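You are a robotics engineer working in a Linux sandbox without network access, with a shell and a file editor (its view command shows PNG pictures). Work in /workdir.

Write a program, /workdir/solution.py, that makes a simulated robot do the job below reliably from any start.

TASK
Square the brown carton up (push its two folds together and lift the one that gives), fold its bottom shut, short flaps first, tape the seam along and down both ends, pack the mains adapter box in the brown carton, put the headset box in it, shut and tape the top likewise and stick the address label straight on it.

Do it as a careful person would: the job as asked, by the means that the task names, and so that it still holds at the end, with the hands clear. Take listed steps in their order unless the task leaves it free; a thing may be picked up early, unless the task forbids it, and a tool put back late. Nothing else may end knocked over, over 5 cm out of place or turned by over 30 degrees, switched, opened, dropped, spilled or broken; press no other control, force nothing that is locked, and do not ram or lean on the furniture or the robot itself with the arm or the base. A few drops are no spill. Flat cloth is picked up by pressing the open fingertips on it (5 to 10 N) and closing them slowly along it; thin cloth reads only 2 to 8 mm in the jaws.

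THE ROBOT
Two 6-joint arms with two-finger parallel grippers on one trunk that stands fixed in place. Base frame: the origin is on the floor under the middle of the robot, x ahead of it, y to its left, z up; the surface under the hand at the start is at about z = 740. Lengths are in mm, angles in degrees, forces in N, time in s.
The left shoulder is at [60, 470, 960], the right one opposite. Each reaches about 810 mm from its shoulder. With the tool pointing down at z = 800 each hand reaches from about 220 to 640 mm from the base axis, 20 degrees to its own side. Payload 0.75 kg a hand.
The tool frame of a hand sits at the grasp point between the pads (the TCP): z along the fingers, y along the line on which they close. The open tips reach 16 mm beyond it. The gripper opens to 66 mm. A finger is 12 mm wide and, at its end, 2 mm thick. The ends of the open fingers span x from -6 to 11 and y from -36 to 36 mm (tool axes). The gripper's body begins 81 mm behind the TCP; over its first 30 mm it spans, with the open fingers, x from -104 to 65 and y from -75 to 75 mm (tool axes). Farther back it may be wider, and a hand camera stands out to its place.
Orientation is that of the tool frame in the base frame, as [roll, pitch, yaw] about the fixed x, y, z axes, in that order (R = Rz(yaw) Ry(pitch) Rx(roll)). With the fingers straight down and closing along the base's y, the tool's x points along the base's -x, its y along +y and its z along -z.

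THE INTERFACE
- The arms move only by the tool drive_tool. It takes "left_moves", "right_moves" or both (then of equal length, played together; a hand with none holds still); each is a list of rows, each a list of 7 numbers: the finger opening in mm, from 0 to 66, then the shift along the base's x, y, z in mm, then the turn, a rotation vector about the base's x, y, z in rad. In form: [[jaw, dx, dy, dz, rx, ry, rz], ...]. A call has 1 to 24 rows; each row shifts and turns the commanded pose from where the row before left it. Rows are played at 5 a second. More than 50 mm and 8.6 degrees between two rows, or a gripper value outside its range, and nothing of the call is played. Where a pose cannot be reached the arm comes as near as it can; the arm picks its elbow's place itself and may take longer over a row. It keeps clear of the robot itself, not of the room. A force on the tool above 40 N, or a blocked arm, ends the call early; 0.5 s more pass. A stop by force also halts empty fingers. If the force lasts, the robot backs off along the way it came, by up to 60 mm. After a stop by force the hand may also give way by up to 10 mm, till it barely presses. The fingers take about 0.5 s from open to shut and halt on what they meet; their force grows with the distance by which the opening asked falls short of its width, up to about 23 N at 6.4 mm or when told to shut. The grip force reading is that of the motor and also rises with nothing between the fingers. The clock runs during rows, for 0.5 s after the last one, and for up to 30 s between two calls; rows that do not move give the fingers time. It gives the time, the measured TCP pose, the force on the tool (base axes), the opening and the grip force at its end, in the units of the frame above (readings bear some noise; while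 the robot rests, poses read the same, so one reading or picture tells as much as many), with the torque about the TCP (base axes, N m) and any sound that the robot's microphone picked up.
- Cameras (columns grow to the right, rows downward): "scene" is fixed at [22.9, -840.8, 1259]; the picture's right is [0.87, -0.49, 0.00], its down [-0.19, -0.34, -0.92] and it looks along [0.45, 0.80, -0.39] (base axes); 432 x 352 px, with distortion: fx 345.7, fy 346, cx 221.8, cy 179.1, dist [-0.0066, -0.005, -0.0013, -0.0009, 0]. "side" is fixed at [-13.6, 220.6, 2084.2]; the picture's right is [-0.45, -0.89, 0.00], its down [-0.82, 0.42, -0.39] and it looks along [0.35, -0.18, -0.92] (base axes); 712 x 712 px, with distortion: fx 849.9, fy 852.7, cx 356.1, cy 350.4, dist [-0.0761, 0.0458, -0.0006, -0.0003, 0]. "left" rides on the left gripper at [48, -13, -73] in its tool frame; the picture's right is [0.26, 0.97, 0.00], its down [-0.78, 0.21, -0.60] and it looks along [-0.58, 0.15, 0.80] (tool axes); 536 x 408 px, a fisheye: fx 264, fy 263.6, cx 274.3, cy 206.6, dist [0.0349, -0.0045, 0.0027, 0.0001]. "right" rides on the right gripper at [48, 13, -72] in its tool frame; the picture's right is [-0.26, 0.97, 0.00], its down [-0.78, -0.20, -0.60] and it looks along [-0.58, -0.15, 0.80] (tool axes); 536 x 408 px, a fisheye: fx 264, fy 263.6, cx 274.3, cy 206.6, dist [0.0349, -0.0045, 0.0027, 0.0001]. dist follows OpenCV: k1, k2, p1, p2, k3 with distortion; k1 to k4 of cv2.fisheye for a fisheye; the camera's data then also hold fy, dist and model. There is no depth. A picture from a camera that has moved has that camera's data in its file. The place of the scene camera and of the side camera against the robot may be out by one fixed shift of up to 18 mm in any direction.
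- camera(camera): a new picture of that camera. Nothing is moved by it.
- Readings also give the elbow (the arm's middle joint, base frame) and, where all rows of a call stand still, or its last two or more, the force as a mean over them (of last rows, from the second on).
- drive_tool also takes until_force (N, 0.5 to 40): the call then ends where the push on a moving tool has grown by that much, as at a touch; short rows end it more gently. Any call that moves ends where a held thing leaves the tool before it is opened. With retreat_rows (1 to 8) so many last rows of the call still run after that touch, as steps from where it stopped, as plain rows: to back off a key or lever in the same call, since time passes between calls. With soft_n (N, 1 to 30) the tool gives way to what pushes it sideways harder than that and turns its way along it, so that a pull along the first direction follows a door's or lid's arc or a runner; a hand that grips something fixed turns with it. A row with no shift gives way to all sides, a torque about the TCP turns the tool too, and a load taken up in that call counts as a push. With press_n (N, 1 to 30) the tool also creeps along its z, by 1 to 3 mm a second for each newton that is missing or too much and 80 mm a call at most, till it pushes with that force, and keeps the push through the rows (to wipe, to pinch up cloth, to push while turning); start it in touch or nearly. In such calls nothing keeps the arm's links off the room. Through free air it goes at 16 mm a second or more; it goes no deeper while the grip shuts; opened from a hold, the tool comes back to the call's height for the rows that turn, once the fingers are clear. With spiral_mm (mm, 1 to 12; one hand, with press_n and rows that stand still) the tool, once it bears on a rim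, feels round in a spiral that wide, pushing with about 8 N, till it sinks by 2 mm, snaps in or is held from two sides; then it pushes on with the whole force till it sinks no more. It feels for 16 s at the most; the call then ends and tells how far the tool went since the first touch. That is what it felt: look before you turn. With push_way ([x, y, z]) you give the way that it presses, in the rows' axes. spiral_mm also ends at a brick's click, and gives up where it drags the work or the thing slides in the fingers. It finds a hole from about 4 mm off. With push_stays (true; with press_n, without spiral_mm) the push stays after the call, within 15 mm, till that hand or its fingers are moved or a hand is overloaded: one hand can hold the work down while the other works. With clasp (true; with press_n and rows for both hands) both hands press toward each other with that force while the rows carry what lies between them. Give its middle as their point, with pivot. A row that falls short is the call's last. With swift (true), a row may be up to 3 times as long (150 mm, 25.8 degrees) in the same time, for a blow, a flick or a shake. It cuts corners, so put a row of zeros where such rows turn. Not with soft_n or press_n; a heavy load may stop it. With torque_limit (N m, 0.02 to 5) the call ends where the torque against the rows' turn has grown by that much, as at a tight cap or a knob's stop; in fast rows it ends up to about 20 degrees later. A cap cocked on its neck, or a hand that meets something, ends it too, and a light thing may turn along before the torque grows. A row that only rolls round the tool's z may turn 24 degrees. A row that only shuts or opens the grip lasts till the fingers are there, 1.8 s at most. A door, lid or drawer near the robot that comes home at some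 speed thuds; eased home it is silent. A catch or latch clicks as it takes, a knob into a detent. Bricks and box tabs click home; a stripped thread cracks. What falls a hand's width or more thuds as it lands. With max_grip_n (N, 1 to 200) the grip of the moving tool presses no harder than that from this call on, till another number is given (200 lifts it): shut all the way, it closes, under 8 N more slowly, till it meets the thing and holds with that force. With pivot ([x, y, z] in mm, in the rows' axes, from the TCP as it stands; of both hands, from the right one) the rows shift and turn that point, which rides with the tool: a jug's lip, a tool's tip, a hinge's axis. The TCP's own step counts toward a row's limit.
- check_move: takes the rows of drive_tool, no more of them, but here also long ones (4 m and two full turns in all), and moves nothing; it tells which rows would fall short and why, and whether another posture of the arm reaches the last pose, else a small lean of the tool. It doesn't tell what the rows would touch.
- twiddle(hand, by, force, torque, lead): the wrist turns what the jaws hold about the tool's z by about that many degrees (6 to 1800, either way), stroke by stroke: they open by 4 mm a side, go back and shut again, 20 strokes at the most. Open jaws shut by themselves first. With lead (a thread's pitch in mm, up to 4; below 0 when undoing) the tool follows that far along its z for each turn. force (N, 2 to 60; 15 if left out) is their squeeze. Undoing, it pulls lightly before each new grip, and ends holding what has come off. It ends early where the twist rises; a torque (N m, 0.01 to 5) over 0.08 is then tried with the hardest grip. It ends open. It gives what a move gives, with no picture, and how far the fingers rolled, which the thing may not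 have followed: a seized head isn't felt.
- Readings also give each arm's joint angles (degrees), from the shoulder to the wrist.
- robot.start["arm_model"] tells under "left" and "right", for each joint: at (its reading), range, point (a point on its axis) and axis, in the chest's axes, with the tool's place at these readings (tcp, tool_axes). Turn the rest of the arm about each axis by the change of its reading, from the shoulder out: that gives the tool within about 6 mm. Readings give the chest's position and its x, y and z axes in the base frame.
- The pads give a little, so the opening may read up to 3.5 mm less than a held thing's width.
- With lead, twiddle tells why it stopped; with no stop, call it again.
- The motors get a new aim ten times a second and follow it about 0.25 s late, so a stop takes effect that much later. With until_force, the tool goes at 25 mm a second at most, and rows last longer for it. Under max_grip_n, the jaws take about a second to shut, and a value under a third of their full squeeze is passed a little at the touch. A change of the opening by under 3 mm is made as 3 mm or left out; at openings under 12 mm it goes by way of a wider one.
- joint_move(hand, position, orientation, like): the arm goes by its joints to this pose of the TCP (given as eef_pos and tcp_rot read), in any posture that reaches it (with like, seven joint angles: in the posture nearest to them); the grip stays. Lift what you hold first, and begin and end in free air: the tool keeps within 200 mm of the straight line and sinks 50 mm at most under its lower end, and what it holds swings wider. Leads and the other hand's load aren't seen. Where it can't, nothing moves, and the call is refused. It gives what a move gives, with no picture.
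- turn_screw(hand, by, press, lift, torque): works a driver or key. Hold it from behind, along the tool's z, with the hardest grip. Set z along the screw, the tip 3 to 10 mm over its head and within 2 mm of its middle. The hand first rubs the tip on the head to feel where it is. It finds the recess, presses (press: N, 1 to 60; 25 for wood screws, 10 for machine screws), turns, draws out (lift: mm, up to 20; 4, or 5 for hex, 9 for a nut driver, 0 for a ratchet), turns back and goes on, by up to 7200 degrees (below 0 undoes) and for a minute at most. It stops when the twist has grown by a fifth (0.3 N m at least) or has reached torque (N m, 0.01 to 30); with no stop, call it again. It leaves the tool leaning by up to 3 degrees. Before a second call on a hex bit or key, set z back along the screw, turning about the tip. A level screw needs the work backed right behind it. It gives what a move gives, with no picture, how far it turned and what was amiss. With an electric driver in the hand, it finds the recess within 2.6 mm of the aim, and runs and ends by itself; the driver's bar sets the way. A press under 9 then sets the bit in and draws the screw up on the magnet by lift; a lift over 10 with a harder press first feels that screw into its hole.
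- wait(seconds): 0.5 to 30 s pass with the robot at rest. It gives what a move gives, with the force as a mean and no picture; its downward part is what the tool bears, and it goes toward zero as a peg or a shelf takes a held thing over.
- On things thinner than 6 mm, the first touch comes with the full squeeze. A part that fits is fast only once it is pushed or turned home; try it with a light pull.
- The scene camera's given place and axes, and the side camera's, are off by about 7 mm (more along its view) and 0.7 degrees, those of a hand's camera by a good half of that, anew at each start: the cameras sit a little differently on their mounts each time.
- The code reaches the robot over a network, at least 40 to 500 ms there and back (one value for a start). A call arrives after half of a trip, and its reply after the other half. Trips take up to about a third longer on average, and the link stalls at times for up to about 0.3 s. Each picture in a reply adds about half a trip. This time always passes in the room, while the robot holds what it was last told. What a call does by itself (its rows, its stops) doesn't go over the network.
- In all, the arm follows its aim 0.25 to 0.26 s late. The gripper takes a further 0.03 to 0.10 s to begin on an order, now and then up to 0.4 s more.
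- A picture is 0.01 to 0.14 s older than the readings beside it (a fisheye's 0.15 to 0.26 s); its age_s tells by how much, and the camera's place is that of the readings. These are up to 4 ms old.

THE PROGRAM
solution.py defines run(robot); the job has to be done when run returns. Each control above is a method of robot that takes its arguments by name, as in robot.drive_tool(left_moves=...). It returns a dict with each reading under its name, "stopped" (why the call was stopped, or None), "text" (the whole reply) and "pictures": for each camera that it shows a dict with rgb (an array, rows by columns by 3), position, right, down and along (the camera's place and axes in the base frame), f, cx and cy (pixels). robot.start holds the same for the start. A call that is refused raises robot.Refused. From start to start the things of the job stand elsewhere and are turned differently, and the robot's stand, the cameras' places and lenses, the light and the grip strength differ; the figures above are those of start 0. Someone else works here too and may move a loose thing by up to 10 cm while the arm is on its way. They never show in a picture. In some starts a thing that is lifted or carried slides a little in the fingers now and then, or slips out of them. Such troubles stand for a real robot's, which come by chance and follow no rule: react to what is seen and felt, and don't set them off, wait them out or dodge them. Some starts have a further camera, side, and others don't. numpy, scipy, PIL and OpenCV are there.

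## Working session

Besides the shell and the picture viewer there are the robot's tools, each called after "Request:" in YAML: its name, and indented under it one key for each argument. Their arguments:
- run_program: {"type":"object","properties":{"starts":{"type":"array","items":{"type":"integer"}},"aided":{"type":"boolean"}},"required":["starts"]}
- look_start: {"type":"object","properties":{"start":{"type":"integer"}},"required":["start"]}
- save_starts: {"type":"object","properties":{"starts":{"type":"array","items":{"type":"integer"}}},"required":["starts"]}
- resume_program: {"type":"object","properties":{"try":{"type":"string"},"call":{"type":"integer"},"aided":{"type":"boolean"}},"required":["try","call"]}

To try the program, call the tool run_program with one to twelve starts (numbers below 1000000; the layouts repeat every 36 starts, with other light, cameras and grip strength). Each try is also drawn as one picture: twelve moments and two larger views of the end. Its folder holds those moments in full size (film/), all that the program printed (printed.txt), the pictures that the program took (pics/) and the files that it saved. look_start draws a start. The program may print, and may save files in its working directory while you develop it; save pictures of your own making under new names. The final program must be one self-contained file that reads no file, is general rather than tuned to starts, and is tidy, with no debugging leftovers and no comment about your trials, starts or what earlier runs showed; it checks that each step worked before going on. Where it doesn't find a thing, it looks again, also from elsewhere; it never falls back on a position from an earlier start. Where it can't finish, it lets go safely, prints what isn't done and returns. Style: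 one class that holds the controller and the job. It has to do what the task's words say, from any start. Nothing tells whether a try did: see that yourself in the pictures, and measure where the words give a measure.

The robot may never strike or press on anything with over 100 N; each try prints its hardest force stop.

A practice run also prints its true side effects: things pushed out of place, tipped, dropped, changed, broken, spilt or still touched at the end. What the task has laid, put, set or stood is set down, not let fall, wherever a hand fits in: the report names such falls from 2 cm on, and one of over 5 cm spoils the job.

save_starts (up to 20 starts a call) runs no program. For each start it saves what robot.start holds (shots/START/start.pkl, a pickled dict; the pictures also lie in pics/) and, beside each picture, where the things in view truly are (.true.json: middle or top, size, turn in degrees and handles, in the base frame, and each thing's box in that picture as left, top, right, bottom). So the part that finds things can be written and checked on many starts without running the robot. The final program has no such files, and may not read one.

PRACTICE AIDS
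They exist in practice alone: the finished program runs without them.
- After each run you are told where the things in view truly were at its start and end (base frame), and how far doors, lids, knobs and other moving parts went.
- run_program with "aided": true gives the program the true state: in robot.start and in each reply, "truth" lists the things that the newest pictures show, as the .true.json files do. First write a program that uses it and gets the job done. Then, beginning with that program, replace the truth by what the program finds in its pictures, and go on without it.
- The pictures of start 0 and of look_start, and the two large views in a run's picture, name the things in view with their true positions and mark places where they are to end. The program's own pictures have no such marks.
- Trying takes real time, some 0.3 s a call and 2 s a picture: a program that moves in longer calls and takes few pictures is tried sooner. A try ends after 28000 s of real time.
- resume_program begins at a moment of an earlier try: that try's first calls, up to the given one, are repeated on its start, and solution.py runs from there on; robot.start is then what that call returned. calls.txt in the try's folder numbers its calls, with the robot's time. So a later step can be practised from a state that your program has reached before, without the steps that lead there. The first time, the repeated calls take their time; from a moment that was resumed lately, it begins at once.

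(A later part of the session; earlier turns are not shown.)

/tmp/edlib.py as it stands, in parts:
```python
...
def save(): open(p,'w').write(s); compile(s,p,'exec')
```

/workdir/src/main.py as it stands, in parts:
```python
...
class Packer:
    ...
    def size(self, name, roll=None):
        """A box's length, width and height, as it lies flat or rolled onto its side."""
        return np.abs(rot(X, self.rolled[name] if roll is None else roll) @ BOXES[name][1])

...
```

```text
truly, parts that move: brown carton front bottom flap turns from 90 (shut) to 0 (open) degrees: 0 at the start, -10.7 to 90.3 on the way, 90 at the end; brown carton left bottom flap turns from 90 (shut) to 0 (open) degrees: 0 at the start, -0.5 to 102.3 on the way, 89.7 at the end; brown carton back bottom flap turns from 90 (shut) to 0 (open) degrees: 0 at the start, 0 to 90.3 on the way, 90 at the end; brown carton left wall turns from 90 (shut) to 0 (open) degrees: 2 at the start, 2 to 135 on the way, 91.8 at the end; brown carton right bottom flap turns from 90 (shut) to 0 (open) degrees: -0 at the start, -0 to 106.6 on the way, 89.7 at the end; brown carton back wall turns from 90 (shut) to 0 (open) degrees: 178 at the start, 45 to 178 on the way, 88.2 at the end; brown carton right wall turns from 90 (shut) to 0 (open) degrees: 2 at the start, 2 to 135 on the way, 91.8 at the end; brown carton left top flap turns from 90 (shut) to 0 (open) degrees: 0 at the start, 0 to 110 on the way, 89.9 at the end
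The job is done.

start 267: the program ran to its end; ended at 851 s after 426 calls; force stops 0; side effects: none; picture: runs/103_start267/film.png
truly, at the start (base frame, mm): brown carton middle [351.0, -134.0, 742.0], turned -69.0 degrees; mains adapter box middle [376.0, 217.0, 758.0], turned -15.0 degrees; brown carton inside top [309.0, -150.0, 818.0], turned -69.0 degrees; headset box middle [350.0, 107.0, 756.0], turned -146.0 degrees; address label middle [551.0, 114.0, 815.0], turned -60.0 degrees; brown carton back wall middle [404.0, -274.0, 751.0], turned to 178.0 degrees (shut 90.0, open 0.0); brown carton left wall middle [339.0, -101.0, 748.0], turned to 2.0 degrees (shut 90.0, open 0.0); brown carton back bottom flap middle [321.0, -305.0, 751.0], turned to 0.0 degrees (shut 90.0, open 0.0); brown carton front bottom flap middle [268.0, -165.0, 742.0], turned to 0.0 degrees (shut 90.0, open 0.0); brown carton back top flap middle [487.0, -242.0, 751.0], turned to 0.0 degrees (shut 90.0, open 0.0); brown carton left bottom flap middle [259.0, -131.0, 748.0], turned to 0.0 degrees (shut 90.0, open 0.0); brown carton front top flap middle [434.0, -102.0, 742.0], turned to 0.0 degrees (shut 90.0, open 0.0); brown carton left top flap middle [418.0, -71.0, 748.0], turned to 0.0 degrees (shut 90.0, open 0.0); label feeder middle [573.0, 127.0, 777.0], turned -60.0 degrees; blue tape gun middle [522.0, -489.0, 769.0], turned 21.0 degrees
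truly, at the end (base frame, mm): brown carton middle [424.0, -139.0, 792.0], turned -43.0 degrees; mains adapter box middle [403.0, -222.0, 765.0], turned -44.0 degrees; brown carton inside top [372.0, -195.0, 748.0], turned -43.0 degrees; headset box middle [326.0, -150.0, 763.0], turned 136.0 degrees; address label middle [349.0, -218.0, 845.0], turned -133.0 degrees; brown carton back top flap middle [342.0, -220.0, 843.0], turned to 90.1 degrees (shut 90.0, open 0.0); brown carton right top flap middle [425.0, -242.0, 839.0], turned to 89.9 degrees (shut 90.0, open 0.0); brown carton left top flap middle [315.0, -145.0, 839.0], turned to 89.9 degrees (shut 90.0, open 0.0); brown carton front top flap middle [398.0, -167.0, 843.0], turned to 90.2 degrees (shut 90.0, open 0.0); brown carton back wall middle [316.0, -248.0, 792.0], turned to 88.1 degrees (shut 90.0, open 0.0); brown carton right wall middle [453.0, -269.0, 792.0], turned to 91.9 degrees (shut 90.0, open 0.0); brown carton left wall middle [288.0, -118.0, 792.0], turned to 91.9 degrees (shut 90.0, open 0.0); brown carton back bottom flap middle [342.0, -220.0, 742.0], turned to 90.0 degrees (shut 90.0, open 0.0); brown carton left bottom flap middle [315.0, -145.0, 745.0], turned to 89.7 degrees (shut 90.0, open 0.0); brown carton front bottom flap middle [398.0, -167.0, 742.0], turned to 90.0 degrees (shut 90.0, open 0.0); blue tape gun middle [521.0, -496.0, 769.0], turned 21.0 degrees
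truly, parts that move: brown carton back wall turns from 90 (shut) to 0 (open) degrees: 178 at the start, 48.6 to 178 on the way, 88.1 at the end; brown carton left wall turns from 90 (shut) to 0 (open) degrees: 2 at the start, 2 to 131.4 on the way, 91.9 at the end; brown carton back bottom flap turns from 90 (shut) to 0 (open) degrees: 0 at the start, -0.3 to 90.3 on the way, 90 at the end; brown carton front bottom flap turns from 90 (shut) to 0 (open) degrees: 0 at the start, -13.2 to 90.3 on the way, 90 at the end; brown carton back top flap turns from 90 (shut) to 0 (open) degrees: 0 at the start, -24.1 to 90.3 on the way, 90.1 at the end; brown carton left bottom flap turns from 90 (shut) to 0 (open) degrees: 0 at the start, -0.2 to 102 on the way, 89.7 at the end; brown carton front top flap turns from 90 (shut) to 0 (open) degrees: 0 at the start, -9.8 to 90.3 on the way, 90.2 at the end; brown carton left top flap turns from 90 (shut) to 0 (open) degrees: 0 at the start, -0.6 to 102.6 on the way, 89.9 at the end
The job is done.

start 271: the program ran to its end; ended at 792 s after 403 calls; force stops 0; side effects: none; picture: runs/103_start271/film.png
truly, at the start (base frame, mm): brown carton middle [366.0, -126.0, 742.0], turned -68.0 degrees; mains adapter box middle [405.0, 94.0, 758.0], turned -174.0 degrees; brown carton inside top [325.0, -143.0, 818.0], turned -68.0 degrees; headset box middle [366.0, 239.0, 756.0], turned 146.0 degrees; address label middle [599.0, 155.0, 815.0], turned -129.0 degrees; brown carton left top flap middle [432.0, -62.0, 748.0], turned to 0.0 degrees (shut 90.0, open 0.0); brown carton left wall middle [353.0, -94.0, 748.0], turned to 2.0 degrees (shut 90.0, open 0.0); brown carton left bottom flap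 middle [274.0, -125.0, 748.0], turned to 0.0 degrees (shut 90.0, open 0.0); brown carton front bottom flap middle [284.0, -159.0, 742.0], turned to 0.0 degrees (shut 90.0, open 0.0); brown carton front top flap middle [449.0, -93.0, 742.0], turned to 0.0 degrees (shut 90.0, open 0.0); brown carton back wall middle [422.0, -266.0, 751.0], turned to 178.0 degrees (shut 90.0, open 0.0); brown carton back bottom flap middle [339.0, -298.0, 751.0], turned to 0.0 degrees (shut 90.0, open 0.0); label feeder middle [620.0, 139.0, 777.0], turned -129.0 degrees; brown carton back top flap middle [504.0, -233.0, 751.0], turned to 0.0 degrees (shut 90.0, open 0.0)
truly, at the end (base frame, mm): brown carton middle [427.0, -33.0, 792.0], turned -41.0 degrees; mains adapter box middle [410.0, -121.0, 765.0], turned 138.0 degrees; brown carton inside top [376.0, -91.0, 748.0], turned -41.0 degrees; headset box middle [333.0, -42.0, 763.0], turned 137.0 degrees; address label middle [360.0, -113.0, 845.0], turned -131.0 degrees; brown carton back top flap middle [348.0, -118.0, 843.0], turned to 90.2 degrees (shut 90.0, open 0.0); brown carton right top flap middle [431.0, -138.0, 839.0], turned to 89.9 degrees (shut 90.0, open 0.0); brown carton back wall middle [323.0, -147.0, 792.0], turned to 89.0 degrees (shut 90.0, open 0.0); brown carton front top flap middle [402.0, -62.0, 843.0], turned to 90.2 degrees (shut 90.0, open 0.0); brown carton right wall middle [459.0, -164.0, 792.0], turned to 91.0 degrees (shut 90.0, open 0.0); brown carton left top flap middle [319.0, -42.0, 839.0], turned to 89.9 degrees (shut 90.0, open 0.0); brown carton back bottom flap middle [348.0, -118.0, 742.0], turned to 90.0 degrees (shut 90.0, open 0.0); brown carton left wall middle [291.0, -16.0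, 792.0], turned to 91.0 degrees (shut 90.0, open 0.0); blue tape gun middle [483.0, -458.0, 769.0], turned -11.0 degrees; brown carton left bottom flap middle [319.0, -42.0, 745.0], turned to 89.7 degrees (shut 90.0, open 0.0); brown carton front bottom flap middle [402.0, -62.0, 742.0], turned to 90.0 degrees (shut 90.0, open 0.0)
truly, parts that move: brown carton left top flap turns from 90 (shut) to 0 (open) degrees: 0 at the start, 0 to 105.4 on the way, 89.9 at the end; brown carton left wall turns from 90 (shut) to 0 (open) degrees: 2 at the start, 2 to 117.8 on the way, 91 at the end; brown carton left bottom flap turns from 90 (shut) to 0 (open) degrees: 0 at the start, -0.1 to 100.6 on the way, 89.7 at the end; brown carton front bottom flap turns from 90 (shut) to 0 (open) degrees: 0 at the start, -11.8 to 90.3 on the way, 90 at the end; brown carton front top flap turns from 90 (shut) to 0 (open) degrees: 0 at the start, -10.5 to 90.3 on the way, 90.2 at the end; brown carton back wall turns from 90 (shut) to 0 (open) degrees: 178 at the start, 62.2 to 178 on the way, 89 at the end; brown carton back bottom flap turns from 90 (shut) to 0 (open) degrees: 0 at the start, 0 to 90.3 on the way, 90 at the end; brown carton back top flap turns from 90 (shut) to 0 (open) degrees: 0 at the start, -23.4 to 90.3 on the way, 90.2 at the end
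The job is done.

start 272: the program ran to its end; ended at 987 s after 417 calls; force stops 0; side effects: none; picture: runs/103_start272/film.png
truly, at the start (base frame, mm): brown carton middle [362.0, -131.0, 742.0], turned -86.0 degrees; mains adapter box middle [243.0, 174.0, 758.0], turned 81.0 degrees; brown carton inside top [318.0, -134.0, 818.0], turned -86.0 degrees; headset box middle [343.0, 129.0, 756.0], turned -30.0 degrees; address label middle [538.0, 139.0, 815.0], turned -72.0 degrees; label feeder middle [563.0, 147.0, 777.0], turned -72.0 degrees; brown carton left wall middle [360.0, -96.0, 748.0], turned to 2.0 degrees (shut 90.0, open 0.0); brown carton left bottom flap middle [275.0, -102.0, 748.0], turned to 0.0 degrees (shut 90.0, open 0.0); brown carton front bottom flap middle [274.0, -137.0, 742.0], turned to 0.0 degrees (shut 90.0, open 0.0); brown carton left top flap middle [445.0, -89.0, 748.0], turned to 0.0 degrees (shut 90.0, open 0.0); brown carton front top flap middle [451.0, -124.0, 742.0], turned to 0.0 degrees (shut 90.0, open 0.0); brown carton back wall middle [373.0, -280.0, 751.0], turned to 178.0 degrees (shut 90.0, open 0.0); brown carton back bottom flap middle [285.0, -287.0, 751.0], turned to 0.0 degrees (shut 90.0, open 0.0); brown carton back top flap middle [462.0, -274.0, 751.0], turned to 0.0 degrees (shut 90.0, open 0.0)
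truly, at the end (base frame, mm): brown carton middle [445.0, -51.0, 792.0], turned -43.0 degrees; mains adapter box middle [429.0, -137.0, 765.0], turned 135.0 degrees; brown carton inside top [393.0, -107.0, 748.0], turned -43.0 degrees; headset box middle [349.0, -60.0, 763.0], turned -43.0 degrees; address label middle [358.0, -111.0, 845.0], turned -133.0 degrees; brown carton back top flap middle [364.0, -132.0, 843.0], turned to 90.2 degrees (shut 90.0, open 0.0); brown carton right top flap middle [447.0, -154.0, 839.0], turned to 89.9 degrees (shut 90.0, open 0.0); brown carton back wall middle [338.0, -160.0, 792.0], turned to 88.2 degrees (shut 90.0, open 0.0); brown carton front top flap middle [419.0, -79.0, 843.0], turned to 90.2 degrees (shut 90.0, open 0.0); brown carton left top flap middle [336.0, -56.0, 839.0], turned to 89.9 degrees (shut 90.0, open 0.0); brown carton right wall middle [474.0, -181.0, 792.0], turned to 91.8 degrees (shut 90.0, open 0.0); brown carton back bottom flap middle [364.0, -132.0, 742.0], turned to 90.0 degrees (shut 90.0, open 0.0); brown carton left wall middle [309.0, -30.0, 792.0], turned to 91.8 degrees (shut 90.0, open 0.0); brown carton left bottom flap middle [336.0, -56.0, 745.0], turned to 89.7 degrees (shut 90.0, open 0.0); blue tape gun middle [463.0, -507.0, 769.0], turned 16.0 degrees; brown carton front bottom flap middle [419.0, -79.0, 742.0], turned to 90.0 degrees (shut 90.0, open 0.0)
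truly, parts that move: brown carton left wall turns from 90 (shut) to 0 (open) degrees: 2 at the start, 2 to 135 on the way, 91.8 at the end; brown carton left bottom flap turns from 90 (shut) to 0 (open) degrees: 0 at the start, 0 to 103.7 on the way, 89.7 at the end; brown carton front bottom flap turns from 90 (shut) to 0 (open) degrees: 0 at the start, -11.2 to 90.3 on the way, 90 at the end; brown carton left top flap turns from 90 (shut) to 0 (open) degrees: 0 at the start, 0 to 105.8 on the way, 89.9 at the end; brown carton front top flap turns from 90 (shut) to 0 (open) degrees: 0 at the start, -10.8 to 90.3 on the way, 90.2 at the end; brown carton back wall turns from 90 (shut) to 0 (open) degrees: 178 at the start, 45 to 178 on the way, 88.2 at the end; brown carton back bottom flap turns from 90 (shut) to 0 (open) degrees: 0 at the start, 0 to 90.3 on the way, 90 at the end; brown carton back top flap turns from 90 (shut) to 0 (open) degrees: 0 at the start, -17.9 to 90.3 on the way, 90.2 at the end
The job is done.

start 274: the program ran to its end; ended at 1011 s after 498 calls; force stops 0; side effects: none; picture: runs/103_start274/film.png
truly, at the start (base frame, mm): brown carton middle [394.0, -227.0, 742.0], turned -75.0 degrees; mains adapter box middle [349.0, 101.0, 758.0], turned 153.0 degrees; brown carton inside top [351.0, -238.0, 818.0], turned -75.0 degrees; headset box middle [454.0, -26.0, 756.0], turned -113.0 degrees; address label middle [570.0, 36.0, 815.0], turned -80.0 degrees; brown carton front bottom flap middle [308.0, -250.0, 742.0], turned to 0.0 degrees (shut 90.0, open 0.0); brown carton left bottom flap middle [302.0, -215.0, 748.0], turned to 0.0 degrees (shut 90.0, open 0.0); brown carton left wall middle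 [384.0, -193.0, 748.0], turned to 2.0 degrees (shut 90.0, open 0.0); brown carton back bottom flap middle [347.0, -395.0, 751.0], turned to 0.0 degrees (shut 90.0, open 0.0); brown carton back wall middle [432.0, -372.0, 751.0], turned to 178.0 degrees (shut 90.0, open 0.0); brown carton left top flap middle [467.0, -171.0, 748.0], turned to 0.0 degrees (shut 90.0, open 0.0); brown carton front top flap middle [479.0, -204.0, 742.0], turned to 0.0 degrees (shut 90.0, open 0.0); brown carton back top flap middle [518.0, -349.0, 751.0], turned to 0.0 degrees (shut 90.0, open 0.0); label feeder middle [596.0, 40.0, 777.0], turned -80.0 degrees; blue tape gun middle [492.0, -560.0, 769.0], turned 24.0 degrees
truly, at the end (base frame, mm): brown carton middle [415.0, -148.0, 792.0], turned -46.0 degrees; mains adapter box middle [394.0, -238.0, 765.0], turned 135.0 degrees; headset box middle [313.0, -154.0, 763.0], turned 135.0 degrees; address label middle [348.0, -225.0, 845.0], turned -135.0 degrees; brown carton back top flap middle [333.0, -229.0, 843.0], turned to 90.2 degrees (shut 90.0, open 0.0); brown carton right top flap middle [412.0, -255.0, 839.0], turned to 89.9 degrees (shut 90.0, open 0.0); brown carton front top flap middle [388.0, -175.0, 843.0], turned to 90.2 degrees (shut 90.0, open 0.0); brown carton left top flap middle [309.0, -149.0, 839.0], turned to 89.9 degrees (shut 90.0, open 0.0); brown carton back wall middle [306.0, -256.0, 792.0], turned to 90.3 degrees (shut 90.0, open 0.0); brown carton right wall middle [439.0, -282.0, 792.0], turned to 89.7 degrees (shut 90.0, open 0.0); brown carton left wall middle [282.0, -122.0, 792.0], turned to 89.7 degrees (shut 90.0, open 0.0); brown carton back bottom flap middle [333.0, -229.0, 742.0],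 turned to 90.0 degrees (shut 90.0, open 0.0); brown carton right bottom flap middle [412.0, -255.0, 745.0], turned to 89.7 degrees (shut 90.0, open 0.0); brown carton left bottom flap middle [309.0, -149.0, 745.0], turned to 89.7 degrees (shut 90.0, open 0.0); brown carton front bottom flap middle [388.0, -175.0, 742.0], turned to 90.0 degrees (shut 90.0, open 0.0); blue tape gun middle [489.0, -567.0, 769.0], turned 23.0 degrees
truly, parts that move: brown carton front bottom flap turns from 90 (shut) to 0 (open) degrees: 0 at the start, -14.6 to 90.3 on the way, 90 at the end; brown carton left bottom flap turns from 90 (shut) to 0 (open) degrees: 0 at the start, -0.3 to 107.8 on the way, 89.7 at the end; brown carton left wall turns from 90 (shut) to 0 (open) degrees: 2 at the start, 2 to 135 on the way, 89.7 at the end; brown carton back bottom flap turns from 90 (shut) to 0 (open) degrees: 0 at the start, 0 to 90.3 on the way, 90 at the end; brown carton back wall turns from 90 (shut) to 0 (open) degrees: 178 at the start, 45 to 178 on the way, 90.3 at the end; brown carton left top flap turns from 90 (shut) to 0 (open) degrees: 0 at the start, 0 to 102.7 on the way, 89.9 at the end; brown carton front top flap turns from 90 (shut) to 0 (open) degrees: 0 at the start, -10.1 to 90.3 on the way, 90.2 at the end; brown carton back top flap turns from 90 (shut) to 0 (open) degrees: 0 at the start, -25 to 90.3 on the way, 90.2 at the end
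FAIL make room RuntimeError('the headset box is not between the fingers')
FAIL shut and tape the bottom RuntimeError('a long flap is jammed')
FAIL recover RuntimeError('a move was cut short (right hand out of reach, approached as far as the arm can)')
FAIL shut and tape the bottom RuntimeError('a long flap is jammed')
The job is done.

start 275: the program ran to its end; ended at 943 s after 450 calls; force stops 0; side effects: none; picture: runs/103_start275/film.png
truly, at the start (base frame, mm): brown carton middle [365.0, -171.0, 742.0], turned -50.0 degrees; mains adapter box middle [310.0, 62.0, 758.0], turned 65.0 degrees; brown carton inside top [331.0, -199.0, 818.0], turned -50.0 degrees; headset box middle [433.0, 92.0, 756.0], turned 99.0 degrees; address label middle [547.0, 19.0, 815.0], turned -88.0 degrees; brown carton front bottom flap middle [297.0, -228.0, 742.0], turned to 0.0 degrees (shut 90.0, open 0.0); brown carton left bottom flap middle [278.0, -198.0, 748.0], turned to 0.0 degrees (shut 90.0, open 0.0); brown carton left wall middle [343.0, -144.0, 748.0], turned to 2.0 degrees (shut 90.0, open 0.0); brown carton back bottom flap middle [394.0, -342.0, 751.0], turned to 0.0 degrees (shut 90.0, open 0.0); brown carton back wall middle [462.0, -285.0, 751.0], turned to 178.0 degrees (shut 90.0, open 0.0); brown carton left top flap middle [407.0, -89.0, 748.0], turned to 0.0 degrees (shut 90.0, open 0.0); brown carton right bottom flap middle [420.0, -367.0, 744.0], turned to -0.0 degrees (shut 90.0, open 0.0); brown carton front top flap middle [433.0, -113.0, 742.0], turned to 0.0 degrees (shut 90.0, open 0.0); brown carton back top flap middle [530.0, -228.0, 751.0], turned to 0.0 degrees (shut 90.0, open 0.0); label feeder middle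 [573.0, 20.0, 777.0], turned -88.0 degrees; blue tape gun middle [480.0, -532.0, 769.0], turned 1.0 degrees
truly, at the end (base frame, mm): brown carton middle [427.0, -134.0, 792.0], turned -43.0 degrees; mains adapter box middle [410.0, -220.0, 765.0], turned 135.0 degrees; brown carton inside top [374.0, -190.0, 748.0], turned -43.0 degrees; headset box middle [329.0, -145.0, 763.0], turned 138.0 degrees; address label middle [350.0, -205.0, 845.0], turned -133.0 degrees; brown carton back top flap middle [345.0, -216.0, 843.0], turned to 90.2 degrees (shut 90.0, open 0.0); brown carton right top flap middle [428.0, -239.0, 839.0], turned to 89.9 degrees (shut 90.0, open 0.0); brown carton front top flap middle [401.0, -162.0, 843.0], turned to 90.2 degrees (shut 90.0, open 0.0); brown carton left top flap middle [319.0, -139.0, 839.0], turned to 89.9 degrees (shut 90.0, open 0.0); brown carton back wall middle [319.0, -244.0, 792.0], turned to 88.7 degrees (shut 90.0, open 0.0); brown carton right wall middle [455.0, -265.0, 792.0], turned to 91.3 degrees (shut 90.0, open 0.0); brown carton left wall middle [291.0, -113.0, 792.0], turned to 91.3 degrees (shut 90.0, open 0.0); brown carton back bottom flap middle [345.0, -216.0, 742.0], turned to 90.0 degrees (shut 90.0, open 0.0); brown carton left bottom flap middle [319.0, -139.0, 745.0], turned to 89.7 degrees (shut 90.0, open 0.0); brown carton front bottom flap middle [401.0, -162.0, 742.0], turned to 90.0 degrees (shut 90.0, open 0.0); blue tape gun middle [480.0, -536.0, 769.0], turned 0.0 degrees
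truly, parts that move: brown carton front bottom flap turns from 90 (shut) to 0 (open) degrees: 0 at the start, -11.9 to 90.3 on the way, 90 at the end; brown carton left bottom flap turns from 90 (shut) to 0 (open) degrees: 0 at the start, -0.4 to 101.8 on the way, 89.7 at the end; brown carton left wall turns from 90 (shut) to 0 (open) degrees: 2 at the start, 2 to 133.3 on the way, 91.3 at the end; brown carton back bottom flap turns from 90 (shut) to 0 (open) degrees: 0 at the start, -1.2 to 90.4 on the way, 90 at the end; brown carton back wall turns from 90 (shut) to 0 (open) degrees: 178 at the start, 46.7 to 178 on the way, 88.7 at the end; brown carton left top flap turns from 90 (shut) to 0 (open) degrees: 0 at the start, -0.5 to 102.3 on the way, 89.9 at the end; brown carton right bottom flap turns from 90 (shut) to 0 (open) degrees: -0 at the start, -0 to 106.9 on the way, 89.7 at the end; brown carton front top flap turns from 90 (shut) to 0 (open) degrees: 0 at the start, -10.3 to 90.4 on the way, 90.2 at the end
The job is done.

start 277: the program ran to its end; ended at 933 s after 447 calls; force stops 0; side effects: none; picture: runs/103_start277/film.png
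truly, at the start (base frame, mm): brown carton middle [374.0, -126.0, 742.0], turned -56.0 degrees; mains adapter box middle [226.0, 116.0, 758.0], turned -83.0 degrees; brown carton inside top [337.0, -151.0, 818.0], turned -56.0 degrees; headset box middle [355.0, 128.0, 756.0], turned 9.0 degrees; address label middle [544.0, 63.0, 815.0], turned -80.0 degrees; brown carton back bottom flap middle [385.0, -299.0, 751.0], turned to 0.0 degrees (shut 90.0, open 0.0); brown carton back wall middle [459.0, -249.0, 751.0], turned to 178.0 degrees (shut 90.0, open 0.0); brown carton right bottom flap middle [408.0, -326.0, 744.0], turned to -0.0 degrees (shut 90.0, open 0.0); brown carton front bottom flap middle [301.0, -176.0, 742.0], turned to 0.0 degrees (shut 90.0, open 0.0); brown carton left bottom flap middle [284.0, -145.0, 748.0], turned to 0.0 degrees (shut 90.0, open 0.0); brown carton left top flap middle [424.0, -49.0, 748.0], turned to 0.0 degrees (shut 90.0, open 0.0); brown carton left wall middle [354.0, -97.0, 748.0], turned to 2.0 degrees (shut 90.0, open 0.0); brown carton back top flap middle [532.0, -199.0, 751.0], turned to 0.0 degrees (shut 90.0, open 0.0); brown carton front top flap middle [447.0, -75.0, 742.0], turned to 0.0 degrees (shut 90.0, open 0.0); label feeder middle [570.0, 67.0, 777.0], turned -80.0 degrees; blue tape gun middle [463.0, -541.0, 769.0], turned 20.0 degrees
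truly, at the end (base frame, mm): brown carton middle [429.0, -84.0, 792.0], turned -42.0 degrees; mains adapter box middle [410.0, -168.0, 765.0], turned -45.0 degrees; brown carton inside top [377.0, -140.0, 748.0], turned -42.0 degrees; headset box middle [327.0, -95.0, 763.0], turned -40.0 degrees; address label middle [338.0, -144.0, 845.0], turned -132.0 degrees; brown carton back top flap middle [348.0, -166.0, 843.0], turned to 90.1 degrees (shut 90.0, open 0.0); brown carton right top flap middle [431.0, -188.0, 839.0], turned to 89.9 degrees (shut 90.0, open 0.0); brown carton back wall middle [322.0, -194.0, 792.0], turned to 88.4 degrees (shut 90.0, open 0.0); brown carton front top flap middle [403.0, -112.0, 843.0], turned to 90.2 degrees (shut 90.0, open 0.0); brown carton left top flap middle [320.0, -90.0, 839.0], turned to 89.9 degrees (shut 90.0, open 0.0); brown carton right wall middle [458.0, -214.0, 792.0], turned to 91.6 degrees (shut 90.0, open 0.0); brown carton back bottom flap middle [348.0, -166.0, 742.0], turned to 90.0 degrees (shut 90.0, open 0.0); brown carton left wall middle [293.0, -63.0, 792.0], turned to 91.6 degrees (shut 90.0, open 0.0); brown carton left bottom flap middle [320.0, -90.0, 745.0], turned to 89.7 degrees (shut 90.0, open 0.0); brown carton front bottom flap middle [403.0, -112.0, 742.0], turned to 90.0 degrees (shut 90.0, open 0.0); blue tape gun middle [465.0, -545.0, 769.0], turned 22.0 degrees
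truly, parts that move: brown carton back bottom flap turns from 90 (shut) to 0 (open) degrees: 0 at the start, -0.4 to 90.4 on the way, 90 at the end; brown carton back wall turns from 90 (shut) to 0 (open) degrees: 178 at the start, 50.3 to 178 on the way, 88.4 at the end; brown carton right bottom flap turns from 90 (shut) to 0 (open) degrees: -0 at the start, -0.3 to 104.6 on the way, 89.7 at the end; brown carton front bottom flap turns from 90 (shut) to 0 (open) degrees: 0 at the start, -12 to 90.3 on the way, 90 at the end; brown carton left bottom flap turns from 90 (shut) to 0 (open) degrees: 0 at the start, 0 to 101 on the way, 89.7 at the end; brown carton left top flap turns from 90 (shut) to 0 (open) degrees: 0 at the start, -0.9 to 102.8 on the way, 89.9 at the end; brown carton left wall turns from 90 (shut) to 0 (open) degrees: 2 at the start, 2 to 129.7 on the way, 91.6 at the end; brown carton back top flap turns from 90 (shut) to 0 (open) degrees: 0 at the start, -21.9 to 90.3 on the way, 90.1 at the end
The job is done.

start 285: the program ran to its end; ended at 820 s after 424 calls; force stops 0; side effects: none; picture: runs/103_start285/film.png
truly, at the start (base frame, mm): brown carton middle [402.0, -127.0, 742.0], turned -80.0 degrees; mains adapter box middle [415.0, 92.0, 758.0], turned 134.0 degrees; brown carton inside top [358.0, -134.0, 818.0], turned -80.0 degrees; headset box middle [352.0, 218.0, 756.0], turned -8.0 degrees; address label middle [594.0, 47.0, 815.0], turned -83.0 degrees; brown carton back wall middle [428.0, -274.0, 751.0], turned to 178.0 degrees (shut 90.0, open 0.0); brown carton back bottom flap middle [341.0, -290.0, 751.0], turned to 0.0 degrees (shut 90.0, open 0.0); brown carton back top flap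 middle [515.0, -259.0, 751.0], turned to 0.0 degrees (shut 90.0, open 0.0); brown carton front bottom flap middle [314.0, -142.0, 742.0], turned to 0.0 degrees (shut 90.0, open 0.0); brown carton left wall middle [396.0, -92.0, 748.0], turned to 2.0 degrees (shut 90.0, open 0.0); brown carton front top flap middle [489.0, -111.0, 742.0], turned to 0.0 degrees (shut 90.0, open 0.0); brown carton left bottom flap middle [312.0, -107.0, 748.0], turned to 0.0 degrees (shut 90.0, open 0.0); brown carton left top flap middle [479.0, -77.0, 748.0], turned to 0.0 degrees (shut 90.0, open 0.0); blue tape gun middle [440.0, -513.0, 769.0], turned -12.0 degrees; leaflet middle [768.0, -272.0, 873.0], turned -104.0 degrees; label feeder middle [619.0, 50.0, 777.0], turned -83.0 degrees
truly, at the end (base frame, mm): brown carton middle [473.0, -107.0, 792.0], turned -45.0 degrees; mains adapter box middle [449.0, -191.0, 765.0], turned 133.0 degrees; brown carton inside top [419.0, -161.0, 748.0], turned -45.0 degrees; headset box middle [372.0, -114.0, 763.0], turned -41.0 degrees; address label middle [379.0, -167.0, 845.0], turned -134.0 degrees; brown carton back top flap middle [388.0, -185.0, 843.0], turned to 90.2 degrees (shut 90.0, open 0.0); brown carton back wall middle [361.0, -213.0, 792.0], turned to 88.2 degrees (shut 90.0, open 0.0); brown carton right top flap middle [470.0, -211.0, 839.0], turned to 89.9 degrees (shut 90.0, open 0.0); brown carton left top flap middle [364.0, -109.0, 839.0], turned to 89.9 degrees (shut 90.0, open 0.0); brown carton front top flap middle [446.0, -134.0, 843.0], turned to 90.2 degrees (shut 90.0, open 0.0); brown carton right wall middle [496.0, -239.0, 792.0], turned to 91.8 degrees (shut 90.0, open 0.0); brown carton left wall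 middle [337.0, -81.0, 792.0], turned to 91.8 degrees (shut 90.0, open 0.0); brown carton back bottom flap middle [388.0, -185.0, 742.0], turned to 90.0 degrees (shut 90.0, open 0.0); brown carton left bottom flap middle [364.0, -109.0, 745.0], turned to 89.7 degrees (shut 90.0, open 0.0); brown carton front bottom flap middle [446.0, -134.0, 742.0], turned to 90.0 degrees (shut 90.0, open 0.0); blue tape gun middle [438.0, -519.0, 769.0], turned -17.0 degrees
truly, parts that move: brown carton back wall turns from 90 (shut) to 0 (open) degrees: 178 at the start, 45 to 178 on the way, 88.2 at the end; brown carton back bottom flap turns from 90 (shut) to 0 (open) degrees: 0 at the start, 0 to 90.3 on the way, 90 at the end; brown carton back top flap turns from 90 (shut) to 0 (open) degrees: 0 at the start, -21.7 to 90.3 on the way, 90.2 at the end; brown carton front bottom flap turns from 90 (shut) to 0 (open) degrees: 0 at the start, -14.7 to 90.3 on the way, 90 at the end; brown carton left wall turns from 90 (shut) to 0 (open) degrees: 2 at the start, 2 to 135 on the way, 91.8 at the end; brown carton front top flap turns from 90 (shut) to 0 (open) degrees: 0 at the start, -10.5 to 90.3 on the way, 90.2 at the end; brown carton left bottom flap turns from 90 (shut) to 0 (open) degrees: 0 at the start, -0.5 to 103.5 on the way, 89.7 at the end; brown carton left top flap turns from 90 (shut) to 0 (open) degrees: 0 at the start, 0 to 105.7 on the way, 89.9 at the end
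The job is done.

start 286: the program ran to its end; ended at 957 s after 468 calls; force stops 0; side effects: none; picture: runs/103_start286/film.png
truly, at the start (base frame, mm): brown carton middle [447.0, -136.0, 742.0], turned -59.0 degrees; mains adapter box middle [443.0, 196.0, 758.0], turned 169.0 degrees; brown carton inside top [409.0, -159.0, 818.0], turned -59.0 degrees; headset box middle [371.0, 87.0, 756.0], turned -49.0 degrees; address label middle [640.0, 84.0, 815.0], turned -106.0 degrees; brown carton left bottom flap middle [357.0, -150.0, 748.0], turned to 0.0 degrees (shut 90.0, open 0.0); brown carton front bottom flap middle [371.0, -182.0, 742.0], turned to 0.0 degrees (shut 90.0, open 0.0); brown carton left wall middle [429.0, -106.0, 748.0], turned to 2.0 degrees (shut 90.0, open 0.0); brown carton left top flap middle [502.0, -62.0, 748.0], turned to 0.0 degrees (shut 90.0, open 0.0); brown carton back bottom flap middle [449.0, -311.0, 751.0], turned to 0.0 degrees (shut 90.0, open 0.0); brown carton front top flap middle [524.0, -90.0, 742.0], turned to 0.0 degrees (shut 90.0, open 0.0); brown carton back wall middle [525.0, -265.0, 751.0], turned to 178.0 degrees (shut 90.0, open 0.0); brown carton right bottom flap middle [471.0, -339.0, 744.0], turned to -0.0 degrees (shut 90.0, open 0.0); brown carton right wall middle [543.0, -295.0, 744.0], turned to 2.0 degrees (shut 90.0, open 0.0); brown carton back top flap middle [601.0, -219.0, 751.0], turned to 0.0 degrees (shut 90.0, open 0.0); label feeder middle [665.0, 76.0, 777.0], turned -106.0 degrees
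truly, at the end (base frame, mm): brown carton middle [456.0, -36.0, 792.0], turned -45.0 degrees; mains adapter box middle [435.0, -121.0, 765.0], turned -46.0 degrees; headset box middle [357.0, -43.0, 763.0], turned -44.0 degrees; address label middle [385.0, -112.0, 845.0], turned -134.0 degrees; brown carton back top flap middle [372.0, -116.0, 843.0], turned to 90.2 degrees (shut 90.0, open 0.0); brown carton right top flap middle [454.0, -140.0, 839.0], turned to 89.9 degrees (shut 90.0, open 0.0); brown carton back wall middle [345.0, -143.0, 792.0], turned to 88.6 degrees (shut 90.0, open 0.0); brown carton left top flap middle [347.0, -38.0, 839.0], turned to 89.9 degrees (shut 90.0, open 0.0); brown carton front top flap middle [429.0, -63.0, 843.0], turned to 90.2 degrees (shut 90.0, open 0.0); brown carton right wall middle [480.0, -168.0, 792.0], turned to 91.4 degrees (shut 90.0, open 0.0); brown carton back bottom flap middle [372.0, -116.0, 742.0], turned to 90.0 degrees (shut 90.0, open 0.0); brown carton right bottom flap middle [454.0, -140.0, 745.0], turned to 89.7 degrees (shut 90.0, open 0.0); brown carton left wall middle [321.0, -11.0, 792.0], turned to 91.4 degrees (shut 90.0, open 0.0); brown carton left bottom flap middle [347.0, -38.0, 745.0], turned to 89.7 degrees (shut 90.0, open 0.0); brown carton front bottom flap middle [429.0, -63.0, 742.0], turned to 90.0 degrees (shut 90.0, open 0.0)
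truly, parts that move: brown carton left bottom flap turns from 90 (shut) to 0 (open) degrees: 0 at the start, -0.3 to 103.3 on the way, 89.7 at the end; brown carton front bottom flap turns from 90 (shut) to 0 (open) degrees: 0 at the start, -12 to 90.3 on the way, 90 at the end; brown carton left wall turns from 90 (shut) to 0 (open) degrees: 2 at the start, 2 to 135 on the way, 91.4 at the end; brown carton left top flap turns from 90 (shut) to 0 (open) degrees: 0 at the start, -0.5 to 104.1 on the way, 89.9 at the end; brown carton back bottom flap turns from 90 (shut) to 0 (open) degrees: 0 at the start, -0.4 to 90.3 on the way, 90 at the end; brown carton front top flap turns from 90 (shut) to 0 (open) degrees: 0 at the start, -10.5 to 90.3 on the way, 90.2 at the end; brown carton back wall turns from 90 (shut) to 0 (open) degrees: 178 at the start, 45 to 178 on the way, 88.6 at the end; brown carton right bottom flap turns from 90 (shut) to 0 (open) degrees: -0 at the start, -0.3 to 104 on the way, 89.7 at the end
FAIL make room RuntimeError('a move was cut short (stopped in row 5 (left hand): the held thing left the tool; the commanded pose is no
FAIL pack the mains adapter box RuntimeError('the mains adapter box is not between the fingers')
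The job is done.

start 287: the program ran to its end; ended at 1108 s after 460 calls; force stops 2, the hardest at 44 N; side effects: none; picture: runs/103_start287/film.png
truly, at the start (base frame, mm): brown carton middle [280.0, -78.0, 742.0], turned -63.0 degrees; mains adapter box middle [240.0, 166.0, 758.0], turned 102.0 degrees; brown carton inside top [240.0, -98.0, 818.0], turned -63.0 degrees; headset box middle [332.0, 241.0, 756.0], turned -96.0 degrees; address label middle [426.0, 222.0, 815.0], turned -81.0 degrees; label feeder middle [452.0, 226.0, 777.0], turned -81.0 degrees; brown carton left wall middle [264.0, -47.0, 748.0], turned to 2.0 degrees (shut 90.0, open 0.0); brown carton left bottom flap middle [188.0, -86.0, 748.0], turned to 0.0 degrees (shut 90.0, open 0.0); brown carton left top flap middle [339.0, -8.0, 748.0], turned to 0.0 degrees (shut 90.0, open 0.0); brown carton front bottom flap middle [201.0, -119.0, 742.0], turned to 0.0 degrees (shut 90.0, open 0.0); brown carton front top flap middle [359.0, -37.0, 742.0], turned to 0.0 degrees (shut 90.0, open 0.0); brown carton back wall middle [349.0, -211.0, 751.0], turned to 178.0 degrees (shut 90.0, open 0.0); brown carton back bottom flap middle [270.0, -252.0, 751.0], turned to 0.0 degrees (shut 90.0, open 0.0); brown carton back top flap middle [428.0, -170.0, 751.0], turned to 0.0 degrees (shut 90.0, open 0.0); brown carton right bottom flap middle [289.0, -281.0, 744.0], turned to -0.0 degrees (shut 90.0, open 0.0); brown carton right top flap middle [440.0, -203.0, 744.0], turned to -0.0 degrees (shut 90.0, open 0.0)
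truly, at the end (base frame, mm): brown carton middle [417.0, -33.0, 792.0], turned -44.0 degrees; mains adapter box middle [398.0, -123.0, 765.0], turned -45.0 degrees; brown carton inside top [364.0, -88.0, 748.0], turned -44.0 degrees; headset box middle [316.0, -44.0, 763.0], turned 139.0 degrees; address label middle [345.0, -108.0, 845.0], turned -134.0 degrees; brown carton back top flap middle [334.0, -113.0, 843.0], turned to 90.2 degrees (shut 90.0, open 0.0); brown carton right top flap middle [416.0, -137.0, 839.0], turned to 89.9 degrees (shut 90.0, open 0.0); brown carton back wall middle [307.0, -140.0, 792.0], turned to 88.4 degrees (shut 90.0, open 0.0); blue tape gun middle [353.0, -410.0, 769.0], turned 25.0 degrees; brown carton right wall middle [442.0, -164.0, 792.0], turned to 91.6 degrees (shut 90.0, open 0.0); brown carton front top flap middle [391.0, -60.0, 843.0], turned to 90.2 degrees (shut 90.0, open 0.0); label feeder middle [452.0, 226.0, 777.0], turned -80.0 degrees; brown carton left top flap middle [308.0, -36.0, 839.0], turned to 89.9 degrees (shut 90.0, open 0.0); brown carton back bottom flap middle [334.0, -113.0, 742.0], turned to 90.0 degrees (shut 90.0, open 0.0); brown carton left wall middle [282.0, -9.0, 792.0], turned to 91.6 degrees (shut 90.0, open 0.0); brown carton front bottom flap middle [391.0, -60.0, 742.0], turned to 90.0 degrees (shut 90.0, open 0.0)
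truly, parts that move: brown carton left wall turns from 90 (shut) to 0 (open) degrees: 2 at the start, 2 to 135 on the way, 91.6 at the end; brown carton left bottom flap turns from 90 (shut) to 0 (open) degrees: 0 at the start, 0 to 103.4 on the way, 89.7 at the end; brown carton left top flap turns from 90 (shut) to 0 (open) degrees: 0 at the start, -0.1 to 103.8 on the way, 89.9 at the end; brown carton front bottom flap turns from 90 (shut) to 0 (open) degrees: 0 at the start, -16.7 to 90.3 on the way, 90 at the end; brown carton front top flap turns from 90 (shut) to 0 (open) degrees: 0 at the start, -10.7 to 90.4 on the way, 90.2 at the end; brown carton back wall turns from 90 (shut) to 0 (open) degrees: 178 at the start, 45 to 178 on the way, 88.4 at the end; brown carton back bottom flap turns from 90 (shut) to 0 (open) degrees: 0 at the start, -1.1 to 90.4 on the way, 90 at the end; brown carton back top flap turns from 90 (shut) to 0 (open) degrees: 0 at the start, -24.3 to 90.3 on the way, 90.2 at the end
FAIL make room RuntimeError('a move was cut short (stopped in row 3 (left hand): the force on the tool passed its limit at 40 N (the re
FAIL make room RuntimeError('a move was cut short (stopped in row 3 (left hand): the force on the tool passed its limit at 44 N (the re
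The job is done.
```

```bash
cd /workdir && cp src/main.py src/main_103.py && python3 - <<'E'
from PIL import Image
import glob
fs=sorted(glob.glob('runs/103_start*/film.png'))
ims=[Image.open(f) for f in fs]
print(ims[0].size)
W=ims[0].size[0]
tiles=[im.crop((0,im.size[1]-400,W,im.size[1])).resize((W*2//3,266)) for im in ims]
w,h=tiles[0].size
out=Image.new('RGB',(w*2,h*6))
for i,t in enumerate(tiles): out.paste(t,((i%2)*w,(i//2)*h))
out.save('/tmp/ends103.png'); print(out.size)
E
grep -v "^ *[0-9]*   L" runs/103_start274/log.txt | cut -c1-220 | sed -n 1,75p
```

```text
(1280, 1000)
(1706, 1596)
  28 calib {'left': array([ 1. ,  0.3,  0.1, -4.1, -0.7,  0.1]), 'right': array([ 0.6,  0.1, -0. , -0.1, -2.3,  0.4])} gauge [2.3 0.5] 0.4
  28 find mains adapter box [350.2 103.3 -26.1] err [-0.4 -0.6  0.5] (75, 0.61)
  28 find headset box [456.9 -21.6  67.5] err [0.5 0.8 0.1] (113, 0.54)
  28 find address label [571.2  39.8   9.8] err [-0.9 -0.6 -0.6] (235, 0.76)
  28 find tape gun [ 497.3 -555.1   24.8] err [-0.8  1.1  0.4] (361, 0.97)
  28 ck 0 call 25
  28 opening [-40. 160.   0.   0.] {'mains': -6, 'heads': -22}
  28 plan {'bottom': array([365., -70., -44.]), 'packing': array([365., -70., -90.]), 'opening': array([-40., 160.,   0.,   0.]), 'top': array([365., -95., -48.]), 'standing': array([380., -30.])} edge 250.0 cpu 15
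  53 find mains adapter box [350. 104. -27.] err [-0.6  0.1 -0.4] (61, 0.98)
  62  . take_box [ 417.3 -296.2  -74.6] z746 tilt 0  
  62 park mains adapter box [460. 200. -91.]
  75 find headset box [ 463.8  -24.9 -113.2] err [ 7.3 -2.5 -0.6] (47, 0.77)
  80 FAIL make room RuntimeError('the headset box is not between the fingers') [('clear_the_way', 1577), ('park', 1562), ('take_box', 1392), ('expect', 372)] call 45
  80  . fail [ 417.3 -296.2  -74.6] z746 tilt 0  
  94 look [ 417. -296.  -75.    1.    2.   -2.   -2.   -0.] err [ 0.  -0.3 -0.5] z746  fit (277, 0.96)
  94 opening [-40. 160.   0.   0.] {'heads': -24}
  94 plan {'bottom': array([365., -70., -44.]), 'packing': array([365., -40., -90.]), 'opening': array([-40., 160.,   0.,   0.]), 'top': array([365., -95., -48.]), 'standing': array([380., -30.])} edge 250.0 cpu 13
 116 find headset box [477.6 -33.2  67.3] err [ 0.1 -3.  -0.1] (34, 0.53)
 125 find headset box None err None (43, 0.66)
 129 find headset box [477.3 -30.6  65. ] err [-0.2 -0.4 -2.4] (20, 0.77)
 139  . take_box [ 417.3 -296.2  -74.6] z746 tilt 0  
 139 park headset box [ 560.  200. -113.]
 147 ck 1 call 79
 151 look [ 417. -296.  -75.    1.    2.   -2.   -2.   -0.] err [-0.   0.1 -0.5] z746  fit (292, 0.97)
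 151 opening [-40. 160.   0.   0.] {}
 168 look [ 392. -139.  -76.    1.    0.    0.    0.   -0.] err [-0.   0.5  0.1] z746  fit (278, 0.97)
 168 opening [0. 0. 0. 0.] {'tape ': 22}
 177 glance push_folds [ 393. -139.  -75.    2.    1.   -0.   -0.   -1.] err [ 1.  -0.   0.2] was [-0.   0.5  0.1] (312, 0.98) 
 211 look [ 391. -133.  -75.   23.    0.   -0.   -0.   -0.] err [0.7 0.9 0.2] z774 lw23 fit (242, 0.95)
 211 ck 2 call 115
 242 look [360. -38. -88.  15.   0.   0.  -0.  -0.] err [ 2.4 -0.9  0.3] z866 lw15 fit (196, 0.94)
 242 ck 3 call 127
 248 glance square_motion [360. -36. -88.  15.   1.   0.  -0.  -1.] err [1.4 1.2 0.2] was [ 2.4 -0.9  0.3] (110, 0.86) lw15
 267 look [367. -72. -47.  71.   0.   2.   1.   0.] err [ 1.5 -0.8  0.4] z866 lw71 fit (186, 0.78)
 267 ck 4 call 140
 272 glance fold_short_flaps [366. -72. -47.  71.   2.   1.  -0.   0.] err [ 0.9 -1.2  0.1] was [ 1.5 -0.8  0.4] (209, 0.9) lw71
 289 look [367. -71. -43.  90.   0.  56.  -0.  56.] err [2.5 0.1 0. ] z866 lb52 rb52 lw90 fit (224, 0.84)
 289 ck 5 call 152
 293 glance take [364. -71. -42.  89.  -0.  55.   1.  56.] err [0.2 0.8 0.4] was [2.5 0.1 0. ] (63, 0.7) lb52 rb52 lw90
 307 FAIL shut and tape the bottom RuntimeError('a long flap is jammed') [('shut_and_tape', 1645), ('fold_long_flaps', 1089), ('bend', 1078), ('expect', 372)] call 160
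 307  . fail [371.8 -77.  -38.6] z866 tilt 90 bb25 fb-10 lb85 rb81 ft5 lw91 
 309 FAIL recover RuntimeError('a move was cut short (right hand out of reach, approached as far as the arm can)') [('recover', 1766), ('withdraw', 1749), ('move', 313), ('play', 277)] call 163
 309  . fail [367.9 -81.  -38.6] z866 tilt 90 bb20 lb85 rb81 ft8 lw91 
 316 glance take [368. -83. -40.  89.  -2.  55.   2.  56.] err [ 0.2 -2.9 -1. ] was [-3.4  9.8 -3.6] (81, 0.72) bb10 lb82 rb80 ft6 lw91
 332 FAIL shut and tape the bottom RuntimeError('a long flap is jammed') [('shut_and_tape', 1645), ('fold_long_flaps', 1089), ('bend', 1078), ('expect', 372)] call 173
 332  . fail [363.  -96.  -35.6] z866 tilt 90 bb8 lb53 rb121 bt-3 ft6 lw87 
 349 look [ 380. -140.  -37.   87.   -2.   57.    8.   56.] err [ 1.8  0.4 -0.6] z866 bb7 lb52 rb87 lw87 fit (236, 0.95)
 352 glance take [ 377. -140.  -37.   87.   -1.   57.    8.   56.] err [-1.8  0.2 -0.3] was [ 1.8  0.4 -0.6] (74, 0.87) bb7 lb52 rb87 lw87
 388 glance take [ 378. -145.  -37.   88.   -1.   90.   91.   90.] err [-2.1 -1.4  0.2] was [-3.8  3.7  0.7] (150, 0.86) bb90 lb90 rb90 lw90
 401 glance fold_long_flaps [ 380. -146.  -37.   89.   28.   90.   91.   90.] err [-0.9 -0.1 -0.9] was [-2.6  0.6 -0.8] (132, 0.95) bb90 fb29 lb90 rb90 lw90
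 417 look [ 382. -148.  -37.   90.   90.   90.   86.   90.] err [4.1 2.4 0. ] z866 bb90 fb90 lb90 rb90 ft4 lw90 fit (183, 0.75)
 427 find tape gun [ 501.3 -556.    24. ] err [ 3.2  0.1 -0.4] (82, 0.93)
 453 grip [-44.2 -16.5  -5.7] beta 53.9 y [-0.0, -1.0, -0.0] (67, 0.85)
 534 find tape gun [ 507.6 -557.8   24.2] err [ 2.5  0.3 -0.2] (80, 0.91)
 546 tape 999999999999999999999 99999999999920000 99999999999620000 bb90 fb90 lb90 rb90 lw90 (199, 0.87)
 546 ck 6 call 273
 549 glance carry_motion [ 381. -149.  -37.   90.   88.   90.   85.   90.] err [ 0.3 -0.5 -0.3] was [-1.4 -0.6 -0.7] (262, 0.89) bb90 fb90 lb90 rb90 lw90
 562 look [368. -41. -90.  90.  88.  90.  85.  90.] err [ 1.5 -0.9 -0.2] z866 bb90 fb90 lb90 rb90 lw90 fit (221, 0.93)
 597 look [369. -43. -92.  90.   0.  -1.   1.   0.] err [ 2.9  0.1 -0.4] z792 bb90 fb90 lb90 rb90 lw90 fit (179, 0.97)
 597 ck 7 call 299
 601 glance splay_motion [369. -42. -92.  90.   1.  -1.   1.   0.] err [2.8 1.4 0.1] was [ 2.9  0.1 -0.4] (112, 0.82) bb90 fb90 lb90 rb90 lw90
 613 look [372. -40. -91.  90. -11.  -1.  -9.   0.] err [ 2.9  0.3 -0.4] z792 bb90 fb90 lb90 rb90 bt-10 ft-10 lw90 fit (192, 0.96)
 613 ck 8 call 310
 618 packed mains adapter box False [-239.   82.  -84.] 89.0 0
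 622 find mains adapter box [461.6 201.4 -91.5] err [ 1.6  0.7 -0.8] (67, 0.99)
 630  . take_box [369.6 -40.5 -90.6] z792 tilt 90 bb90 fb90 lb90 rb90 bt-10 ft-10 lw90 
 646 packed mains adapter box True [ 53.  -5. -77.] 88.0 0
 650 look [373. -40. -91.  90. -11.  -2.  -9.   1.] err [ 2.8  0.7 -0.6] z792 bb90 fb90 lb90 rb90 bt-10 ft-10 lw90 fit (197, 0.97)
 650 ck 9 call 334
 655 packed headset box False [-242.  180.  -86.] -112.0 0
 660 find headset box [ 562.4  203.1 -112.2] err [ 3.5  0.8 -0.6] (60, 1.0)
 674  . take_box [370.1 -40.5 -90.6] z792 tilt 90 bb90 fb90 lb90 rb90 bt-10 ft-10 lw90 
 692 packed headset box True [-56.  -1. -79.] 88.0 0
 696 look [375. -39. -92.  90. -10.  -2.  -9.   1.] err [ 2.6  0.4 -0.2] z792 bb90 fb90 lb90 rb90 bt-10 ft-10 lw90 fit (195, 0.96)
 696 ck 10 call 359
```

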